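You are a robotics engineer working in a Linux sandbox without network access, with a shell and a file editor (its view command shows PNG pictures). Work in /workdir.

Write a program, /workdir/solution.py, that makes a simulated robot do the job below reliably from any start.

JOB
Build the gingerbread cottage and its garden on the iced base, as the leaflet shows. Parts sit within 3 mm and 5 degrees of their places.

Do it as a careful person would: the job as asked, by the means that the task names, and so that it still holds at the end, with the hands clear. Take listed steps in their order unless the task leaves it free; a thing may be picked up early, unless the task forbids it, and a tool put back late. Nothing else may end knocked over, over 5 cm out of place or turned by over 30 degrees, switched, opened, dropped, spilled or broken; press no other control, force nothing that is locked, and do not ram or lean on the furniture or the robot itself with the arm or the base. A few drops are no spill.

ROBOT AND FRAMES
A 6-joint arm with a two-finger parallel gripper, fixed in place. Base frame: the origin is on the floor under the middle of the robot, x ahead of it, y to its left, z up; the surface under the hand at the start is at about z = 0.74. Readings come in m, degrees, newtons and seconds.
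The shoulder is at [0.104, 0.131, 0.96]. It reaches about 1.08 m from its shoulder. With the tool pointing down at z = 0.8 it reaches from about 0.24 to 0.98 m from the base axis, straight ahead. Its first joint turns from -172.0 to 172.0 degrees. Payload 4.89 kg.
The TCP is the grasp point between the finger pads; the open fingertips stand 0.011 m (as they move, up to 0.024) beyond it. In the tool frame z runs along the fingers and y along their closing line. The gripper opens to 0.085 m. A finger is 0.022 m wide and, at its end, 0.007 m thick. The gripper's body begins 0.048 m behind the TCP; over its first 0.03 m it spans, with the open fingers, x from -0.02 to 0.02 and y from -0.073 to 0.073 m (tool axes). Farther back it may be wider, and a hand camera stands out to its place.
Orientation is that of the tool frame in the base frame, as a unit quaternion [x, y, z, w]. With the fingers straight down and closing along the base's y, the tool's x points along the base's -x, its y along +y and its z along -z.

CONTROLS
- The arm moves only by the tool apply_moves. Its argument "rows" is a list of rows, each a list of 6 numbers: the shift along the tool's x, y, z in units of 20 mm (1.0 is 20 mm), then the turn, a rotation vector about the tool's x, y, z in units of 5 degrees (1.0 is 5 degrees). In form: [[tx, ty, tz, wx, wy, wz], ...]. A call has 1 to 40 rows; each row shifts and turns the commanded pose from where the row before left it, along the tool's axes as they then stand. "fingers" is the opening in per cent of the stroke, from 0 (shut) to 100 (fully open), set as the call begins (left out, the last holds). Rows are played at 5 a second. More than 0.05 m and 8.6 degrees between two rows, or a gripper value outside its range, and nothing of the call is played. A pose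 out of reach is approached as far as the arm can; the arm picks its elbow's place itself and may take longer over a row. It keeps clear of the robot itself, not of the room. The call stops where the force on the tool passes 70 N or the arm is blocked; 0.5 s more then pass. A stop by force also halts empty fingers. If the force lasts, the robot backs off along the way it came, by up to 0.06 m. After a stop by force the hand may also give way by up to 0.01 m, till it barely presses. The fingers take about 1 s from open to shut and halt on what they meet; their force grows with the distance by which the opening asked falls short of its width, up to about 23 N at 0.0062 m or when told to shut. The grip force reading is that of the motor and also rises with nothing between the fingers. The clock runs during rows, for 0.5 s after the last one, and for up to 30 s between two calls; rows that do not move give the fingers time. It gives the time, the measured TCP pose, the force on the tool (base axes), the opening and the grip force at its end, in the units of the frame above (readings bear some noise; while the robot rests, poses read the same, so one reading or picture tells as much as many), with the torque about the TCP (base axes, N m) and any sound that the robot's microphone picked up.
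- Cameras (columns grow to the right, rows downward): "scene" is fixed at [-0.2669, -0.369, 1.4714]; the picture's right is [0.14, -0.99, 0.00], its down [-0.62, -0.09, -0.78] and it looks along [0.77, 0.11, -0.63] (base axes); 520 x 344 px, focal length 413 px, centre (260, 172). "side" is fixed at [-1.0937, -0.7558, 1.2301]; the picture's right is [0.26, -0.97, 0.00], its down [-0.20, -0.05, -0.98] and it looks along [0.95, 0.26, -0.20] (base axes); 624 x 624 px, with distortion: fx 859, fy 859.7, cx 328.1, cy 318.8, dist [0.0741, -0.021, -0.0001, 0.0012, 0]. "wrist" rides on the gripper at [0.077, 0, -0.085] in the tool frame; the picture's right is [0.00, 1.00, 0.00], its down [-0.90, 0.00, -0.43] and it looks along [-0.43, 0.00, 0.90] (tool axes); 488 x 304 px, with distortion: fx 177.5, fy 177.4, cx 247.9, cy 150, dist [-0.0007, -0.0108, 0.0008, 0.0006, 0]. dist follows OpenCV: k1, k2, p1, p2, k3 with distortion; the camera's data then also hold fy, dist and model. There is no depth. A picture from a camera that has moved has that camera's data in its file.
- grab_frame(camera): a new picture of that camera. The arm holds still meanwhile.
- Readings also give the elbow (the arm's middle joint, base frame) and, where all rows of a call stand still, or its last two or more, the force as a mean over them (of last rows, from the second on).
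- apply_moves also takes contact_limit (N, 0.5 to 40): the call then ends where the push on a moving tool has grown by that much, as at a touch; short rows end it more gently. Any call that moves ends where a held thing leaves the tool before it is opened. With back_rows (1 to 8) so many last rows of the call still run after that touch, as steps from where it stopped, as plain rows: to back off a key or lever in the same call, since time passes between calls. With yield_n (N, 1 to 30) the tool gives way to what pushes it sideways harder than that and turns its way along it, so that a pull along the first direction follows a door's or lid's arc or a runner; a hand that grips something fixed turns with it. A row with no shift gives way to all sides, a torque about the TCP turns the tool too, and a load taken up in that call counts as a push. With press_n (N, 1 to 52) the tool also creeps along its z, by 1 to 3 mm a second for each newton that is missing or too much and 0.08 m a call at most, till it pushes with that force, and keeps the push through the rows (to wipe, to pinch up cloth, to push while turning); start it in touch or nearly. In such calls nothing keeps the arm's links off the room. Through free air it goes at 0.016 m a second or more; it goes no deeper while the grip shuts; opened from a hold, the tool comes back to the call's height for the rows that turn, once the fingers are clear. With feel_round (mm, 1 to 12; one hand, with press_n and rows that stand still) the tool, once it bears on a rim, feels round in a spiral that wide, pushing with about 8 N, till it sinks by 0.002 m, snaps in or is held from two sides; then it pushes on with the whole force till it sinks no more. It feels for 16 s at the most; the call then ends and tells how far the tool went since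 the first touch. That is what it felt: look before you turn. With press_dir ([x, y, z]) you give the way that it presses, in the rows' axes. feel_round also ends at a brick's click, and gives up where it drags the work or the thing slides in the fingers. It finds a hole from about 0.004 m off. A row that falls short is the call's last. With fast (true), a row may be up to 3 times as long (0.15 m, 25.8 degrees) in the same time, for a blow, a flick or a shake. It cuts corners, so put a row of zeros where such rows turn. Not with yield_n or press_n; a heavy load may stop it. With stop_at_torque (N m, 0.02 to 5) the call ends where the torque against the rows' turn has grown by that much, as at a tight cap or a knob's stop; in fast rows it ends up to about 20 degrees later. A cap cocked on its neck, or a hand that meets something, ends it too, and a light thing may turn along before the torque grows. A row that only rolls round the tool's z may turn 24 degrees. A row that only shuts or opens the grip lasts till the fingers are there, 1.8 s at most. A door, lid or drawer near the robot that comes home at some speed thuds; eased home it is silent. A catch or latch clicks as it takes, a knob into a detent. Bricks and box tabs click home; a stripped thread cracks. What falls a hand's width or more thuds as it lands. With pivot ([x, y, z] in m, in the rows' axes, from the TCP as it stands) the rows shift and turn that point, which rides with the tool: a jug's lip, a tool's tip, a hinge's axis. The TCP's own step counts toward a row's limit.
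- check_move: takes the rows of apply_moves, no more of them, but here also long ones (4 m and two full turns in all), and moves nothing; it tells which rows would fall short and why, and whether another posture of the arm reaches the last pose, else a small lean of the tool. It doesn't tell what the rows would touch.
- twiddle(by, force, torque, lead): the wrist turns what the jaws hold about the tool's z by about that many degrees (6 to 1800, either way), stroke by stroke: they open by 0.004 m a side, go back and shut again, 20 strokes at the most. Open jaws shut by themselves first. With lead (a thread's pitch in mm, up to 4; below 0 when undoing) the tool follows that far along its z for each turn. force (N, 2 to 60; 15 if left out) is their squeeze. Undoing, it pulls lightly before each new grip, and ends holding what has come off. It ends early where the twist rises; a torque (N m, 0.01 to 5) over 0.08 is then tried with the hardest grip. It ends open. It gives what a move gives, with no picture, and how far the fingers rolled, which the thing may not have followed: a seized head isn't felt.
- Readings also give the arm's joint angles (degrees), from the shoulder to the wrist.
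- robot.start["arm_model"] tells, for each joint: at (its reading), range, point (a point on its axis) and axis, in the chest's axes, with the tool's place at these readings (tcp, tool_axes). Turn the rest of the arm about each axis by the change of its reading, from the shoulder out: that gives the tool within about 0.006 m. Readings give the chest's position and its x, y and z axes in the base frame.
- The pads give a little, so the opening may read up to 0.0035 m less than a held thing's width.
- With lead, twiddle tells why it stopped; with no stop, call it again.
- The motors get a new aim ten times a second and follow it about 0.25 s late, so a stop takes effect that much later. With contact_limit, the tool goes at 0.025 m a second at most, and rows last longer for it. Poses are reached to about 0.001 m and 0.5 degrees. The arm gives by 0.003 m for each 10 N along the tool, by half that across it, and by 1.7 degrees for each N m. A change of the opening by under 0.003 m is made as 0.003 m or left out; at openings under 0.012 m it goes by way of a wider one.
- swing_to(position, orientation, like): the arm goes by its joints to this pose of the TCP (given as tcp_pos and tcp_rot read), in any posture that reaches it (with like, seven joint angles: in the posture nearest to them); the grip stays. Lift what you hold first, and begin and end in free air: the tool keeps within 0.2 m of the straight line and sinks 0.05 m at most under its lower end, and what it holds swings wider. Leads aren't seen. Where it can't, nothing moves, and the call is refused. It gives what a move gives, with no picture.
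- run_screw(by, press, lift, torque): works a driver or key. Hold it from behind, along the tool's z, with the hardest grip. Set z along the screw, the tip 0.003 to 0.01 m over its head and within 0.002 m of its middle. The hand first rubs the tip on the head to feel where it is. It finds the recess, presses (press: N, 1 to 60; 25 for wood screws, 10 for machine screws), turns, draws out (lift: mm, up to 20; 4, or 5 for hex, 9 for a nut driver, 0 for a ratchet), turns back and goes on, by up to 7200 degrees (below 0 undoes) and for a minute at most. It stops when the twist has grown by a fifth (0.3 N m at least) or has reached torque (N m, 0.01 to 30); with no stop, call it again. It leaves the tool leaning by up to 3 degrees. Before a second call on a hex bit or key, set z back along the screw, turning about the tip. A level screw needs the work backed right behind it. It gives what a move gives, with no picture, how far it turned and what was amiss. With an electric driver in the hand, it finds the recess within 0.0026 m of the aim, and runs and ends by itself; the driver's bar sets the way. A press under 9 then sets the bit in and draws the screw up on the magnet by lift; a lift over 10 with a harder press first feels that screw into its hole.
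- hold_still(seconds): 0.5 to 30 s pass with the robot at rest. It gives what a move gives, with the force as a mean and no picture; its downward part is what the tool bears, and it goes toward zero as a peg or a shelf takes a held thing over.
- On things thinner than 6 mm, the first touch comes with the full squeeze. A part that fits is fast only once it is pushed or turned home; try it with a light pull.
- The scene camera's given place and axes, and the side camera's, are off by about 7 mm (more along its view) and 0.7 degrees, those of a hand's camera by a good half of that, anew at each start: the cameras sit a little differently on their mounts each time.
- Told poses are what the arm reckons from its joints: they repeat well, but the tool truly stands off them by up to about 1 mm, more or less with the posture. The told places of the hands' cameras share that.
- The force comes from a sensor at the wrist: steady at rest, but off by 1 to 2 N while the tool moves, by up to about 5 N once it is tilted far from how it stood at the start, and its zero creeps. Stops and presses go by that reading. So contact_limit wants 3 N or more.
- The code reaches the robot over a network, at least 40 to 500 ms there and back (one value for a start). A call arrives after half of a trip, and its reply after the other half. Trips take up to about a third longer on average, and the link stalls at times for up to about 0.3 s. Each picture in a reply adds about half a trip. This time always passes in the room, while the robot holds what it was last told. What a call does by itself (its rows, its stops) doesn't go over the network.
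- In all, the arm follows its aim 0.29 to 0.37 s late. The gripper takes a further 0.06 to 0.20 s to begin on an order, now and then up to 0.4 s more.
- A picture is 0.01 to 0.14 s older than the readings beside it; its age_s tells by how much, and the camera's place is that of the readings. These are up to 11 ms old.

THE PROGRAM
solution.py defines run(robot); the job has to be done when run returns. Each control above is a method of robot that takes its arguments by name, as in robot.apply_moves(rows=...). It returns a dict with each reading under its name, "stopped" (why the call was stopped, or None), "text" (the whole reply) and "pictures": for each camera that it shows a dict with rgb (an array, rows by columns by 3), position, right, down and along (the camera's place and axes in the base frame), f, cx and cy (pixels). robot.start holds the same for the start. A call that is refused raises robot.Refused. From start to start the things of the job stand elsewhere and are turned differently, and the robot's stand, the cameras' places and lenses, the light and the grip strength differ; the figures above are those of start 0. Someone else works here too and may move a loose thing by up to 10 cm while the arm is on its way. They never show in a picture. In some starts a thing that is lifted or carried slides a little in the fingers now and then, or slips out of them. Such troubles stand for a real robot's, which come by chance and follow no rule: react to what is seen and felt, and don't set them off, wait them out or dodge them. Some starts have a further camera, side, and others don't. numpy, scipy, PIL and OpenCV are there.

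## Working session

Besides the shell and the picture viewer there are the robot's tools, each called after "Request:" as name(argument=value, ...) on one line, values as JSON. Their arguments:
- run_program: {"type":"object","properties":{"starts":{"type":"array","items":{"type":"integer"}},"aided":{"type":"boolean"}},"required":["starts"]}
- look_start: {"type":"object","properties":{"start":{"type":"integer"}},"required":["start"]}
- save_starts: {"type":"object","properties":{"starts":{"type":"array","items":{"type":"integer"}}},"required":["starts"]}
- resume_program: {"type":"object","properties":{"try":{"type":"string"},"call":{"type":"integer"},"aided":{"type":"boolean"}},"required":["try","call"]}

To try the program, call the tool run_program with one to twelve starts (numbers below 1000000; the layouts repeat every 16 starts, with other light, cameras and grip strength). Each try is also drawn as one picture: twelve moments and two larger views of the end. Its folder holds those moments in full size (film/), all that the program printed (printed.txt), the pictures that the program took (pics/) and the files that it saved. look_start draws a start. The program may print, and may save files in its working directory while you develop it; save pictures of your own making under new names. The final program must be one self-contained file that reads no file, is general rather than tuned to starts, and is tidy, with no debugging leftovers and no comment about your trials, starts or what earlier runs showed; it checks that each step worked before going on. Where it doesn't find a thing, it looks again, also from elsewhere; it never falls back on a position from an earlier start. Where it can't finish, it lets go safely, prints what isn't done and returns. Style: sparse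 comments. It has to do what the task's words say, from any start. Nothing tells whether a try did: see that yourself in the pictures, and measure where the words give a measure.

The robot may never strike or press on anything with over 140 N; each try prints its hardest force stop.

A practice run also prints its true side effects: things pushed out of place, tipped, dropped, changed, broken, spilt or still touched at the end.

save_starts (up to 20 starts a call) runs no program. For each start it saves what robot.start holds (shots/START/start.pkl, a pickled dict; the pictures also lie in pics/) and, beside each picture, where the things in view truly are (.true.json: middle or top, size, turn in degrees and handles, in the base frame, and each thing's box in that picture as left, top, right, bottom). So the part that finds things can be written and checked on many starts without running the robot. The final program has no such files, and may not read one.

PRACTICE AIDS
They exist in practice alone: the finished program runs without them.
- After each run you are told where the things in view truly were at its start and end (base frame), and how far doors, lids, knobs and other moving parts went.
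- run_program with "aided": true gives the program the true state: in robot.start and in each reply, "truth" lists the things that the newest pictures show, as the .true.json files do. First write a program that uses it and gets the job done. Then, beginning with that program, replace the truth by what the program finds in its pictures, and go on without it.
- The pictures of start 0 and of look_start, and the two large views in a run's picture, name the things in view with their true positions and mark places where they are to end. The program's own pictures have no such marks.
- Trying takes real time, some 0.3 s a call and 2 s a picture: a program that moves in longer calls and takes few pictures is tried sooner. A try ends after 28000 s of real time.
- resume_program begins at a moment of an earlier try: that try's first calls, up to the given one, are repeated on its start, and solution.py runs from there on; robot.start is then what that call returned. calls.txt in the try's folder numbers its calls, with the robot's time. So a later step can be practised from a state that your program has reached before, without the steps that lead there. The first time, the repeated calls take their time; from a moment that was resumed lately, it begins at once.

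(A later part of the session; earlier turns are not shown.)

```bash
cd /workdir && cat src/30_arm.py
```

```text
# ---------------------------------------------------------------- the arm

STILL = [0.0] * 6
TRAVEL_STEP = 30.0
FINE_STEP = 3.0


def hand_balls(opening):
    """Rows of centre and radius that cover the hand and its camera, in the tool frame."""
    tip, inner = fingertip(opening), opening / 2
    balls = []
    for side in (-1, 1):
        balls += [(x, side * (inner + y), tip - 0.5, 0.5) for x in (-10.5, -3.5, 3.5, 10.5) for y in (0.5, 6.5)]
        balls += [(x, side * (inner + 4 + 0.2 * back), tip - back, 4)
                  for x in (-7, 0, 7) for back in (4, 10, 16, 22, 28, 34)]
        joint, knuckle = np.array([inner + 22, tip - 48]), np.array([51 + 0.12 * opening, -63 - 0.27 * opening])
        links = [joint + (knuckle - joint) * k for k in np.linspace(-0.15, 1, 6)] + [(inner + 10, tip - 40)]
        balls += [(x, side * y, z, 9) for x in (-8, 8) for y, z in links]
        balls += [(x, side * (inner / 2 + 10), z, 11) for x in (-9, 9) for z in (-40, -55, -70)]
    balls += [(0, 0, z, 42) for z in range(-92, -250, -25)]
    return np.array(balls + [(86, 0, -102, 28), (55, 0, -128, 22)], float)


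class Arm:
    def __init__(self, robot):
        self.robot = robot
        model = robot.start['arm_model']
        chest = np.array(robot.start['chest position']) * 1000
        self.zero, self.limits = np.array(model['at']), np.array(model['range'])
        self.points, self.axes = np.array(model['point']) * 1000 + chest, np.array(model['axis'])
        x_axis, _, z_axis = model['tool_axes']
        self.rest = from_axes(np.array(model['tcp']) * 1000 + chest, x_axis, z_axis)
        self.note(robot.start)

    def note(self, reply):
        self.tool = frame(np.array(reply['tcp_pos']) * 1000,
                          Rotation.from_quat(reply['tcp_rot']).as_rotvec(degrees=True))
        self.joints = np.array(reply['joint angles'], float)
        self.opening = reply['gripper_width'] * 1000
        self.force = np.array(reply.get('mean force') or reply['wrist_force'], float)
        self.stopped = reply['stopped']

    def chain(self, joints):
        """The tool's pose, and a point and the axis of each joint."""
        pose, points, axes = np.eye(4), [], []
        for angle, point, axis in zip(joints - self.zero, self.points, self.axes):
            points.append(carry(pose, point))
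            axes.append(pose[:3, :3] @ axis)
            pose = pose @ frame(point, axis * angle) @ frame(-point)
        return pose @ self.rest, np.array(points), np.array(axes)

    def solve(self, goal, joints):
        for _ in range(12):
            pose, points, axes = self.chain(joints)
            miss = np.r_[goal[:3, 3] - pose[:3, 3], 4 * turn_of(goal @ inv(pose))]
            if np.linalg.norm(miss) < 1:
                within = (joints >= self.limits[:, 0] + 3) & (joints <= self.limits[:, 1] - 3)
                return joints if within[self.axes.any(1)].all() and joints[3] > 15 else None
            slope = np.vstack([np.radians(np.cross(axes, pose[:3, 3] - points)).T, 4 * axes.T])
            joints = joints + np.clip(np.linalg.solve(slope.T @ slope + 0.02 * np.eye(7), slope.T @ miss), -25, 25)
        return None

    def link_balls(self, joints):
        points = self.chain(joints)[1]
        centres = np.vstack([np.linspace(points[3], points[4], 8), np.linspace(points[4], points[5], 4),
                             np.linspace(points[5], points[6], 3)])
        return np.column_stack([centres, np.full(len(centres), 58.0)])

    def route(self, start, joints, goal):
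        """A straight way to the goal that the joints allow: a function of progress, and stations on it."""
        quaternion = Rotation.from_matrix(goal[:3, :3] @ start[:3, :3].T).as_quat()
        short = (2 * np.degrees(np.arctan2(quaternion[2], quaternion[3])) + 180) % 360 - 180
        lean = turn_of(yawed((0, 0, 0), -short) @ goal @ inv(start))
        shift = goal[:3, 3] - start[:3, 3]
        for yaw in (short, short - np.copysign(360, short)):
            def way(done, yaw=yaw):
                pose = yawed((0, 0, 0), yaw * done) @ frame(turn=lean * done) @ start
                pose[:3, 3] = start[:3, 3] + shift * done
                return pose

            turn = abs(yaw) + np.linalg.norm(lean)
            stations, now = [], joints
            for done in np.linspace(0, 1, 2 + int(max(turn / 12, np.linalg.norm(shift) / 15)))[1:]:
                now = self.solve(way(done), now)
                if now is None:
                    break
                stations.append((way(done), now))
            else:
                return way, turn, stations
        return None

    def play(self, poses, **options):
        rows, last = [], self.tool
        for pose in poses:
            step = inv(last) @ pose
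            rows.append([float(v) for v in np.r_[step[:3, 3] / 20, turn_of(step) / 5]])
            last = pose
        for first in range(0, len(rows), 40):
            self.note(self.robot.apply_moves(rows=rows[first:first + 40], **options))
            if self.stopped:
                return False
        return True

    def move(self, *goals, step=TRAVEL_STEP):
        """Goes through the goals in free air. The arm lands exactly only after a short last row."""
        poses, pose, joints = [self.tool], self.tool, self.joints
        for goal in goals:
            found = self.route(pose, joints, goal)
            if found is None:
                raise Trouble('a pose is out of reach')
            way, turn, stations = found
            count = 1 + int(max(turn / 7.5, gap(pose, goal)[0] / step))
            poses += [way(done) for done in np.linspace(0, 1, count + 1)[1:]]
            pose, joints = goal, stations[-1][1]
        back = poses[-2][:3, 3] - pose[:3, 3]
        back = unit(back) if np.linalg.norm(back) > 1.5 * FINE_STEP else UP
        if not self.play(poses[1:-1] + [frame(back * FINE_STEP) @ pose, pose, pose]):
            raise Trouble('the arm was stopped: ' + self.stopped)

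    def feel(self, goal, limit=4.0, step=FINE_STEP):
        """Creeps straight to the goal, or till it touches something. Gives the way left."""
        start, length = self.tool, gap(self.tool, goal)[0]
        if length > 0.5:
            count = max(1, int(length / step))
            shift = start[:3, 3] - goal[:3, 3]
            self.play([frame(shift * left) @ goal for left in np.linspace(1, 0, count + 1)[1:]], contact_limit=limit)
        return gap(self.tool, goal)[0]

    def fingers(self, opening):
        self.note(self.robot.apply_moves(rows=[STILL] * 2, fingers=float(np.clip(opening / 0.87, 0, 100))))
        return self.opening

    def picture(self, camera):
        return self.robot.grab_frame(camera=camera)['pictures'][camera]
```

```bash
cd /workdir && cat src/40_job.py; cat src/dbg.py; cat tmp/exp1.py; cat tmp/fits.py
```

```text
# ---------------------------------------------------------------- the job

CAMERA = frame((77, 0, -85), (0, -25.5, 0))
DOWN = frame(turn=(0, 180, 0))
HALF_TURN = yawed((0, 0, 0), 180)
IN_PLANE = (3, 0.5, 3, 0.5, 3, 0.5)


def hand_down(point, heading):
    """The tool pointing down, with its camera looking toward the heading."""
    return yawed(point, heading) @ DOWN


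def viewpoint(target, heading, elevation, distance):
    return yawed(target, heading) @ frame(turn=(0, 90 + elevation, 0)) @ frame((0, 0, -distance)) @ inv(CAMERA)


class Part:
    """home and place are in the board frame; pose is where the part was last seen, or None."""

    def __init__(self, name, shape, home, place, grip=0.0, heading=0.0, entry=0.0):
        self.name, self.shape, self.home, self.place = name, shape, home, place
        self.grip, self.heading, self.entry = grip, heading, entry
        self.pose = None
        self.done = False


def kit():
    def wall(name, rack, side):
        return Part(name, WALL, frame((-300, rack, 0)), yawed((HOUSE[0] + 42 * side, HOUSE[1], SLOT_FLOOR), 90),
                    grip=66, heading=90, entry=10)

    def gable(name, rack, side):
        return Part(name, GABLE, frame((-300, rack, 0)), frame((HOUSE[0], HOUSE[1] + 40 * side, ICING)),
                    grip=102, heading=180, entry=56)

    def roof(name, row, yaw):
        place = yawed((*HOUSE, ICING + 118), yaw) @ frame(turn=(0, 45, 0)) @ frame((41.2, 0, 0))
        return Part(name, ROOF, yawed((240, row, 0), 90), place, heading=yaw)

    return [wall('left wall', -100, -1), wall('right wall', -30, 1),
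            gable('window gable', 110, 1), gable('door gable', 40, -1),
            roof('left roof', -90, 180), roof('right roof', 10, 0),
            Part('candy stick', STICK, frame((355, -40, 20)), frame((*HOUSE, ICING + 124)), heading=90),
            Part('notched tree', NOTCHED_TREE, frame((225, 105, 0)), frame((*TREE, SLOT_FLOOR)),
                 grip=72, heading=180, entry=10),
            Part('pointed tree', POINTED_TREE, frame((325, 105, 0)), yawed((*TREE, SLOT_FLOOR), 90),
                 grip=107.5, heading=90, entry=82),
            Part('lollipop', LOLLIPOP, None, frame((*HOLE, SLOT_FLOOR + 66)), entry=10)]


FIXTURES = [(box(1000, 1000, -60, -BOARD_THICKNESS), frame()), (box(420, 150, -BOARD_THICKNESS, 0), frame()),
            (box(128, 98, 0, ICING), frame()), (box(13, 13, 0, 20), frame((-210, -100, 0))),
            *[(box(70, 12, 0, 12), frame((-300, y, 0))) for y in (-100, -30, 40, 110)],
            *[(box(44, 12, 0, 12), frame((x, 105, 0))) for x in (225, 325)],
            *[(box(14, 6, 0, 18), frame((355, y, 0))) for y in (-78, -2)]]


class Job:
    def __init__(self, robot):
        self.arm = Arm(robot)
        self.first_pictures = robot.start['pictures']
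        self.parts = kit()
        self.mount = np.eye(4)
        self.board = None
        self.load = None
        self.held = None

    # -------- seeing

    def look(self):
        return View(self.arm.picture('wrist'), self.mount, self.arm.tool, self.arm.opening)

    def look_at(self, target, heading, elevation=64.5, distance=200):
        """A picture of a point of the board frame, from the nearest viewpoint that is free."""
        for turn, lower, farther in sorted(itertools.product((0, 30, -30, 60, -60), (0, 10, 20), (0, 40, 80)),
                                           key=lambda k: abs(k[0]) / 2 + k[1] + k[2] / 4):
            plan = self.plan(self.board @ viewpoint(target, heading + turn, elevation - lower, distance + farther), 8)
            if plan:
                self.arm.move(*plan)
                return self.look()
        raise Trouble('no viewpoint is free')

    def things(self, *but):
        """Shapes and poses of the fixtures and the known parts."""
        found = [(shape, self.board @ pose) for shape, pose in FIXTURES]
        found += [(part.shape, part.pose) for part in self.parts
                  if part.pose is not None and part is not self.load and part not in but]
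        return found

    def screens(self, *but):
        """All that may hide an edge in a picture."""
        load = [(self.load.shape, self.arm.tool @ self.held)] if self.load and self.load not in but else []
        return self.things(*but)[2:] + load

    def survey(self):
        """Finds the base, and calibrates the hand's camera on it."""
        arm = self.arm
        height = TABLE + BOARD_THICKNESS
        views = [View(picture, tool=arm.tool if name == 'wrist' else None, opening=arm.opening)
                 for name, picture in self.first_pictures.items()]
        guesses = sorted((spot_base(view, height, arm.tool[:2, 3], 750, 6) for view in views), key=lambda g: -g[0])
        spots = [pose[:2, 3] for score, pose in guesses if score > 0.4]
        spots += [600 * np.array([np.cos(a), np.sin(a)]) for a in np.radians([-30, 0, -60, 30])]
        for spot in spots:
            heading = np.degrees(np.arctan2(spot[1], spot[0]))
            goal = hand_down((*(spot - 40 * unit(spot)), height + 280), heading)
            if arm.route(arm.tool, arm.joints, goal) is None:
                continue
            arm.move(goal)
            view = self.look()
            score, board = spot_base(view, height, spot, 330, 3)
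            if score > 0.45:
                board, share = refine([view], BASE_TOP, board, (10, 10, 20, 0, 0, 5), reaches=(4, 3, 2, 1.5))
                if share > 0.6:
                    break
        else:
            raise Trouble('the iced base was not found')
        self.board = board
        views, boards = [], []
        for heading, elevation in ((90, 85), (90, 52), (0, 75), (-30, 58), (180, 60), (170, 82)):
            view = self.look_at((0, 0, ICING), heading, elevation, 185)
            board = search([view], BASE_TOP, around(self.board, x=(10, 1), y=(10, 1), z=(8, 4)))
            board, share = refine([view], BASE_TOP, board, (5, 5, 8, 2, 2, 2), reaches=(4, 3, 2, 1.5))
            if share > 0.5:
                views.append(view)
                boards.append(board)
        if len(views) < 4:
            raise Trouble('the iced base was not seen well enough')
        self.mount, self.board, miss = calibrate(views, boards, self.board)
        if miss > 0.5:
            raise Trouble('the views of the base do not agree')
        for part in self.parts:
            part.pose = None if part.home is None else self.board @ part.home

    # -------- moving

    def clearance(self, balls, things):
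        return min((shape.distance(carry(inv(pose), balls[:, :3])) - balls[:, 3]).min() for shape, pose in things)

    def tool_balls(self, opening=None):
        balls = hand_balls(self.arm.opening if opening is None else opening)
        if self.load:
            rims = np.vstack([self.load.shape.edges(1e4 * np.array(eye))[::2, :3] for eye in ((0, 1, 0), (1, 0.5, -1))])
            balls = np.vstack([balls, np.column_stack([carry(self.held, rims), np.zeros(len(rims))])])
        return balls

    def room(self, stations, balls, things):
        swept = [np.column_stack([carry(pose, balls[:, :3]), balls[:, 3]]) for pose, _ in stations]
        return self.clearance(np.vstack(swept + [self.arm.link_balls(joints) for _, joints in stations]), things)

    def plan(self, goal, margin=2.0):
        """The lowest free way to the goal: up, across and down. None if there is none."""
        arm, things, balls = self.arm, self.things(), self.tool_balls()
        if self.room([(goal, arm.joints)], balls, things) < margin:
            return None
        low, high = sorted((arm.tool[2, 3], goal[2, 3]))
        for height in (low, *np.arange(high, self.board[2, 3] + 330, 20)):
            corners = [raised(pose, max(height - pose[2, 3], 0)) for pose in (arm.tool, goal)] + [goal]
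            pose, joints, legs = arm.tool, arm.joints, []
            for corner in corners:
                found = arm.route(pose, joints, corner)
                if found is None:
                    break
                legs.append(found[2])
                pose, joints = found[2][-1]
            else:
                if self.room(legs[1], balls, things) > 12 and self.room(legs[2], balls, things) >= margin:
                    return [c for c, last in zip(corners, [arm.tool] + corners) if max(gap(c, last)) > 0.01] or [goal]
        return None

    def travel(self, *goals):
        """Goes to the first of these poses that has a free way, and gives it."""
        for goal in goals:
            plan = self.plan(goal)
            if plan:
                self.arm.move(*plan)
                return goal
        raise Trouble('no way is free')

    # -------- holding

    def grasp(self, part, width):
        if abs(self.arm.fingers(0) - width) > 3.5:
            raise Trouble('the fingers did not close on it')
        self.load, self.held = part, inv(self.arm.tool) @ part.pose

    def release(self, opening):
        self.load.pose = self.arm.tool @ self.held
        self.load = self.held = None
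        self.arm.fingers(opening)

    def take_bearings(self):
        """Measures the base and the held part in one picture. Gives the board's pose as it shows there."""
        part, tool, view = self.load, self.arm.tool, self.look()
        pose, share = refine([view], part.shape, tool @ self.held, IN_PLANE if part.shape is not ROOF else [3] * 6)
        self.held = inv(tool) @ pose
        board, share = refine([view], BASE_TOP, self.board, (1, 1, 0.5, 0, 0, 0.2), self.screens())
        return board

    # -------- the biscuits that stand in slots

    def fetch_biscuit(self, part):
        arm, home = self.arm, self.board @ part.home
        top = part.shape.high[2]
        arm.fingers(24)
        views = [self.look_at(part.home[:3, 3] + (0, 0, top / 2), 150, 64.5, 130 + top / 2)]
        pose = search(views, part.shape, around(home, x=(5, 1), rx=(7, 0.7)), self.screens(part))
        part.pose, share = refine(views, part.shape, pose, (3, 0.7, 0.5, 4, 0.2, 0.5), self.screens(part))
        self.travel(*[frame(carry(part.pose, (0, 0, top)) - carry(home, (0, 0, top))) @ home
                      @ hand_down((0, 0, top + 32), heading) for heading in (180, 0)])
        views.append(self.look())
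        part.pose, share = refine(views, part.shape, part.pose, (3, 0.7, 0.5, 4, 0.2, 0.5), self.screens(part))
        if share < 0.4:
            raise Trouble('it is not in its rack')
        local = inv(home) @ part.pose
        upright = home @ frame((local[0, 3], np.clip(local[1, 3], -0.4, 0.4), 0))
        facing = 180 if arm.tool[:3, 0] @ home[:3, 0] > 0 else 0
        grip = upright @ hand_down((0, 0, part.grip), facing)
        aside = frame(carry(part.pose, (0, 0, part.grip - 8)) - carry(upright, (0, 0, part.grip - 8)))
        arm.move(aside @ raised(grip, top + 28 - part.grip))
        if arm.feel(aside @ grip, 5, 5) > 1.5:
            raise Trouble('the fingers met something')
        if gap(arm.tool, grip)[0] > 0.6:
            arm.move(grip)
        part.pose = upright
        self.grasp(part, 7)
        arm.move(raised(grip, 26), step=6)

    def seat_biscuit(self, part):
        arm = self.arm
        ways = [part.place @ turn for turn in (np.eye(4), HALF_TURN)]
        facing = self.board @ hand_down((0, 0, 0), part.heading)
        place = min(ways, key=lambda way: gap(self.board @ way @ inv(self.held), facing)[1])
        self.travel(raised(self.board @ place @ inv(self.held), part.entry + 8))
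        for attempt in range(3):
            goal = self.take_bearings() @ place @ inv(self.held)
            arm.move(raised(goal, part.entry + 4))
            left = arm.feel(raised(goal, -2))
            if left < 3.5:
                break
            arm.move(raised(goal, part.entry + 8), step=6)
        else:
            raise Trouble('it did not go into its slot')
        self.release(22)
        arm.move(raised(arm.tool, part.shape.high[2] - part.grip + 45), step=10)

    # -------- roofs and ridge

    def fetch_roof(self, part):
        arm = self.arm
        view = self.look_at((260, -40, 0), 90, 70, 280)
        taken = [other.pose[:3, 3] for other in self.parts if other.done]
        found = []
        for point in blobs(view, is_red, self.board[2, 3] + 18, 10):
            if all(np.linalg.norm(point - other) > 40 for other in taken):
                pose = yawed((*point[:2], self.board[2, 3]), 0)
                pose = search([view], ROOF, around(pose, x=(4, 2), y=(4, 2), rz=(90, 2)))
                pose, share = refine([view], ROOF, pose, (4, 4, 4, 2, 2, 4))
                if share > 0.45:
                    found.append(pose)
        if not found:
            raise Trouble('it was not found')
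        found.sort(key=lambda pose: np.linalg.norm(pose[:3, 3] - carry(self.board, part.home[:3, 3])))
        for roof, pose in zip([p for p in self.parts if p.shape is ROOF and not p.done], found):
            roof.pose = pose
        arm.fingers(40)
        grip = hand_down((0, 0, 32), 0)
        poses = sorted((part.pose, part.pose @ HALF_TURN),
                       key=lambda pose: gap(pose @ grip, self.board @ hand_down((0, 0, 0), 90))[1])
        hover = self.travel(*[pose @ frame((0, 0, 45)) @ grip for pose in poses])
        part.pose, share = refine([self.look()], ROOF, hover @ inv(frame((0, 0, 45)) @ grip), (3, 3, 1, 1, 1, 3))
        if share < 0.45:
            raise Trouble('it is no longer there')
        arm.move(part.pose @ frame((0, 0, 22)) @ grip)
        if arm.feel(part.pose @ grip, 5, 5) > 2:
            raise Trouble('the fingers met something')
        self.grasp(part, 18)
        arm.move(raised(arm.tool, 35), step=8)

    def lay_roof(self, part):
        arm = self.arm
        self.travel(self.board @ part.place @ frame((-3, 0, 25)) @ inv(self.held))
        place = self.take_bearings() @ part.place
        arm.move(place @ frame((-1.5, 0, 12)) @ inv(self.held))
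        left = arm.feel(place @ frame((-1.5, 0, -4)) @ inv(self.held), 3.5)
        if not 0.5 < left < 7:
            raise Trouble('it did not come to lie on the gables')
        self.release(34)
        arm.move(arm.tool @ frame((0, 0, -40)), step=10)

    def fetch_stick(self, part):
        arm = self.arm
        arm.fingers(32)
        views = [self.look_at(part.home[:3, 3], 45, 64.5, 170)]
        pose = search(views, STICK, around(self.board @ part.home, x=(5, 1), y=(20, 1)), self.screens(part))
        part.pose, share = refine(views, STICK, pose, (3, 3, 1, 1, 0, 2), self.screens(part))
        grip = hand_down((0, 0, fingertip(12) - 4), 90)
        self.travel(part.pose @ frame((0, 0, 30)) @ grip)
        views.append(self.look())
        part.pose, share = refine(views, STICK, part.pose, (3, 3, 1, 1, 0, 2), self.screens(part))
        if share < 0.4:
            raise Trouble('it is not in its cradle')
        arm.move(part.pose @ frame((0, 0, 14)) @ grip)
        if arm.feel(part.pose @ grip, 5, 5) > 2:
            raise Trouble('the fingers met something')
        self.grasp(part, 12)
        arm.move(raised(arm.tool, 30), step=8)

    def lay_stick(self, part):
        arm = self.arm
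        self.travel(self.board @ raised(part.place, 20) @ inv(self.held))
        goal = self.take_bearings() @ part.place @ inv(self.held)
        arm.move(raised(goal, 9))
        if arm.feel(raised(goal, -1), 3) > 4:
            raise Trouble('it did not come to lie on the ridge')
        self.release(20)
        arm.move(raised(arm.tool, 40), step=8)

    def run(self):
        self.survey()
        for part in self.parts[:-1]:
            if part.shape is ROOF:
                self.fetch_roof(part)
                self.lay_roof(part)
            elif part.shape is STICK:
                self.fetch_stick(part)
                self.lay_stick(part)
            else:
                self.fetch_biscuit(part)
                self.seat_biscuit(part)
            part.done = True
            self.look()


def run(robot):
    Job(robot).run()


# ---- development only
import pickle, traceback, time, os
_LOG = {'views': [], 'fits': [], 'calls': []}
_job = [None]
def _fmt(pose):
    return '%s %s' % (np.round(pose[:3, 3], 2).tolist(), np.round(turn_of(pose), 2).tolist())
_view_init = View.__init__
def _vi(self, picture, mount=np.eye(4), tool=None, opening=None):
    _view_init(self, picture, mount, tool, opening)
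    self.n = len(_LOG['views'])
    _LOG['views'].append((picture, mount, tool, opening))
View.__init__ = _vi
def _name(shape):
    return [k for k, v in globals().items() if v is shape and k.isupper()][0]
_refine = refine
def refine(views, shape, pose, doubt, *a, **k):
    out = _refine(views, shape, pose, doubt, *a, **k)
    others = a[0] if a else k.get('others', ())
    b = _job[0].board if _job[0].board is not None else np.eye(4)
    pts = [v.project(carry(out[0], v.visible_edges(shape, out[0], others)[:, :3])) for v in views]
    _LOG['fits'].append(([v.n for v in views], _name(shape), pose, out[0], out[1], pts, b))
    print('  fit#%d %s views %s share %.2f moved %s at %s' % (len(_LOG['fits']) - 1, _name(shape), [v.n for v in views], out[1], _fmt(inv(pose) @ out[0]), _fmt(inv(b) @ out[0])))
    return out
_note = Arm.note
def _nt(self, reply):
    _note(self, reply)
    self.reply = reply
    _LOG['calls'].append({k: v for k, v in reply.items() if k not in ('pictures', 'arm_model')})
    extra = [l for l in reply['text'].split('\n') if l.split(':')[0] not in ('clock', 'tcp_pos', 'tcp_rot', 'wrist_force', 'mean force', 'torque', 'gripper_width', 'gripper_force', 'joint angles', 'elbow', 'chest position', 'chest axes', "joints allow a turn about the tool's z of") and 'changed by as much' not in l]
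    if extra: print('  !! t=%.1f' % reply['clock'], extra)
Arm.note = _nt
def _wrap(cls, name, post=None):
    f = getattr(cls, name)
    def g(self, *a, **k):
        if post is None: print('==', name, [getattr(x, 'name', '') for x in a], 't=%.0f' % self.arm.reply['clock'], 'cpu %.0f' % time.process_time())
        try:
            r = f(self, *a, **k)
        except Trouble as e:
            if post is None: print('  TROUBLE in', name, e)
            raise
        if post: post(self, r, *a, **k)
        return r
    setattr(cls, name, g)
def _pm(self, r, *goals, **k):
    d, a = gap(self.tool, goals[-1])
    if d > 0.45 or a > 0.25: print('  landed off %.2f mm %.2f deg' % (d, a))
_wrap(Arm, 'move', _pm)
_wrap(Arm, 'feel', lambda self, r, goal, *a, **k: print('  feel left %.2f' % r, np.round((inv(goal) @ self.tool)[:3, 3], 2), 'stop' if self.stopped else '', self.force, 'w %.1f' % self.opening))
_wrap(Arm, 'fingers', lambda self, r, o: o == 0 and print('  shut ->', round(r, 1), self.force, self.reply['gripper_force']))
_wrap(Job, 'survey', lambda self, r: print('  mount', _fmt(self.mount), 'board', _fmt(self.board)))
for _n in list(vars(Job)):
    if _n.split('_')[0] in ('fetch', 'seat', 'lay', 'plant', 'find', 'check', 'rescue', 'stand', 'shove'): _wrap(Job, _n)
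_job_init = Job.__init__
def _ji(self, robot):
    _job[0] = self
    _job_init(self, robot)
Job.__init__ = _ji
_run = run
def run(robot):
    try:
        _run(robot)
    except Exception:
        print(traceback.format_exc())
    finally:
        print('END t=%.0f cpu %.0f views %d' % (_job[0].arm.reply['clock'], time.process_time(), len(_LOG['views'])))
        pickle.dump(_LOG, open('log.pkl', 'wb'))

def run(robot):
    arm=Arm(robot); cmd=[arm.tool.copy()]; out=[]
    def go(poses,tag,still=1,**k):
        rows=[];last=cmd[0]
        for p in poses:
            s=inv(last)@p; rows.append([float(v) for v in np.r_[s[:3,3]/20,turn_of(s)/5]]); last=p
        r=robot.apply_moves(rows=rows+[STILL]*still,**k); arm.note(r); cmd[0]=last
        e=inv(last)@arm.tool
        out.append((tag,last,arm.tool,arm.joints,arm.force,r['torque']))
        print(tag,'err',np.round(e[:3,3],1),np.round(turn_of(e),2),'abs',np.round((inv(H)@arm.tool)[:3,3],1),np.round(turn_of(inv(H)@arm.tool),2),arm.joints[[0,1,3,4,5,6]])
    H=hand_down((500,-280,900),-45)
    way,turn,_=arm.route(arm.tool,arm.joints,H)
    go([way(t) for t in np.linspace(0,1,15)[1:]],'arrive')
    for ax in range(3):
        for d in list(np.arange(1,13)*0.3)+list(np.arange(11,-1,-1)*0.3):
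            go([H@frame(np.eye(3)[ax]*d)],'t%d %.1f'%(ax,d))
    for ax in (0,2):
        for d in list(np.arange(1,9)*0.15)+list(np.arange(7,-1,-1)*0.15):
            go([H@frame(turn=np.eye(3)[ax]*d)],'r%d %.2f'%(ax,d))
    for step in (1,2,3,5,10,30):
        for k in range(3):
            go([H@frame((0,0,-30))],'up')
            go([H@frame((0,0,-z)) for z in np.arange(30-step,-0.1,-step)],'down%d'%step)
    pickle.dump(out,open('log.pkl','wb'))
import sys; sys.path.insert(0,'/workdir')
from core import *
import pickle, glob
run=glob.glob(f'/workdir/runs/{int(sys.argv[1]):03d}_*')[0]
L=pickle.load(open(run+'/log.pkl','rb'))
ims=[];S=float(__import__('os').environ.get('S',2))
for a in sys.argv[2:]:
    if a[0]=='v': items=[(int(a[1:]),None,a)]
    else:
        f=L['fits'][int(a)]; items=[(n,p,'#%s v%d %s %.2f'%(a,n,f[1],f[4])) for n,p in zip(f[0],f[5])]
    for n,p,t in items:
        v=View(*L['views'][n]); im=v.rgb[:,:,::-1].astype('u1')
        im=cv2.resize(im,None,fx=S,fy=S,interpolation=cv2.INTER_CUBIC)
        cs=cv2.findContours(cv2.resize(v.free,None,fx=S,fy=S),cv2.RETR_LIST,cv2.CHAIN_APPROX_NONE)[0]; cv2.drawContours(im,cs,-1,(160,80,0),1)
        if p is not None:
            for q in (p+0.5)*S-0.5: cv2.circle(im,tuple(np.round(q*16).astype(int)),10,(0,255,0),-1,cv2.LINE_AA,4)
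        W=int(320*S);H=int(260*S)
        c=(p.mean(0)*S if p is not None and len(p) else np.array([244,130])*S)
        x0=int(np.clip(c[0]-W/2,0,im.shape[1]-W));y0=int(np.clip(c[1]-H/2,0,im.shape[0]-H))
        im=im[y0:y0+H,x0:x0+W].copy(); cv2.putText(im,t,(5,18),0,0.55,(0,255,255),1,cv2.LINE_AA); ims.append(im)
cols=min(3,len(ims))
while len(ims)%cols: ims.append(ims[0]*0)
cv2.imwrite('/workdir/tmp/a.png',np.vstack([np.hstack(ims[i:i+cols]) for i in range(0,len(ims),cols)]))
```

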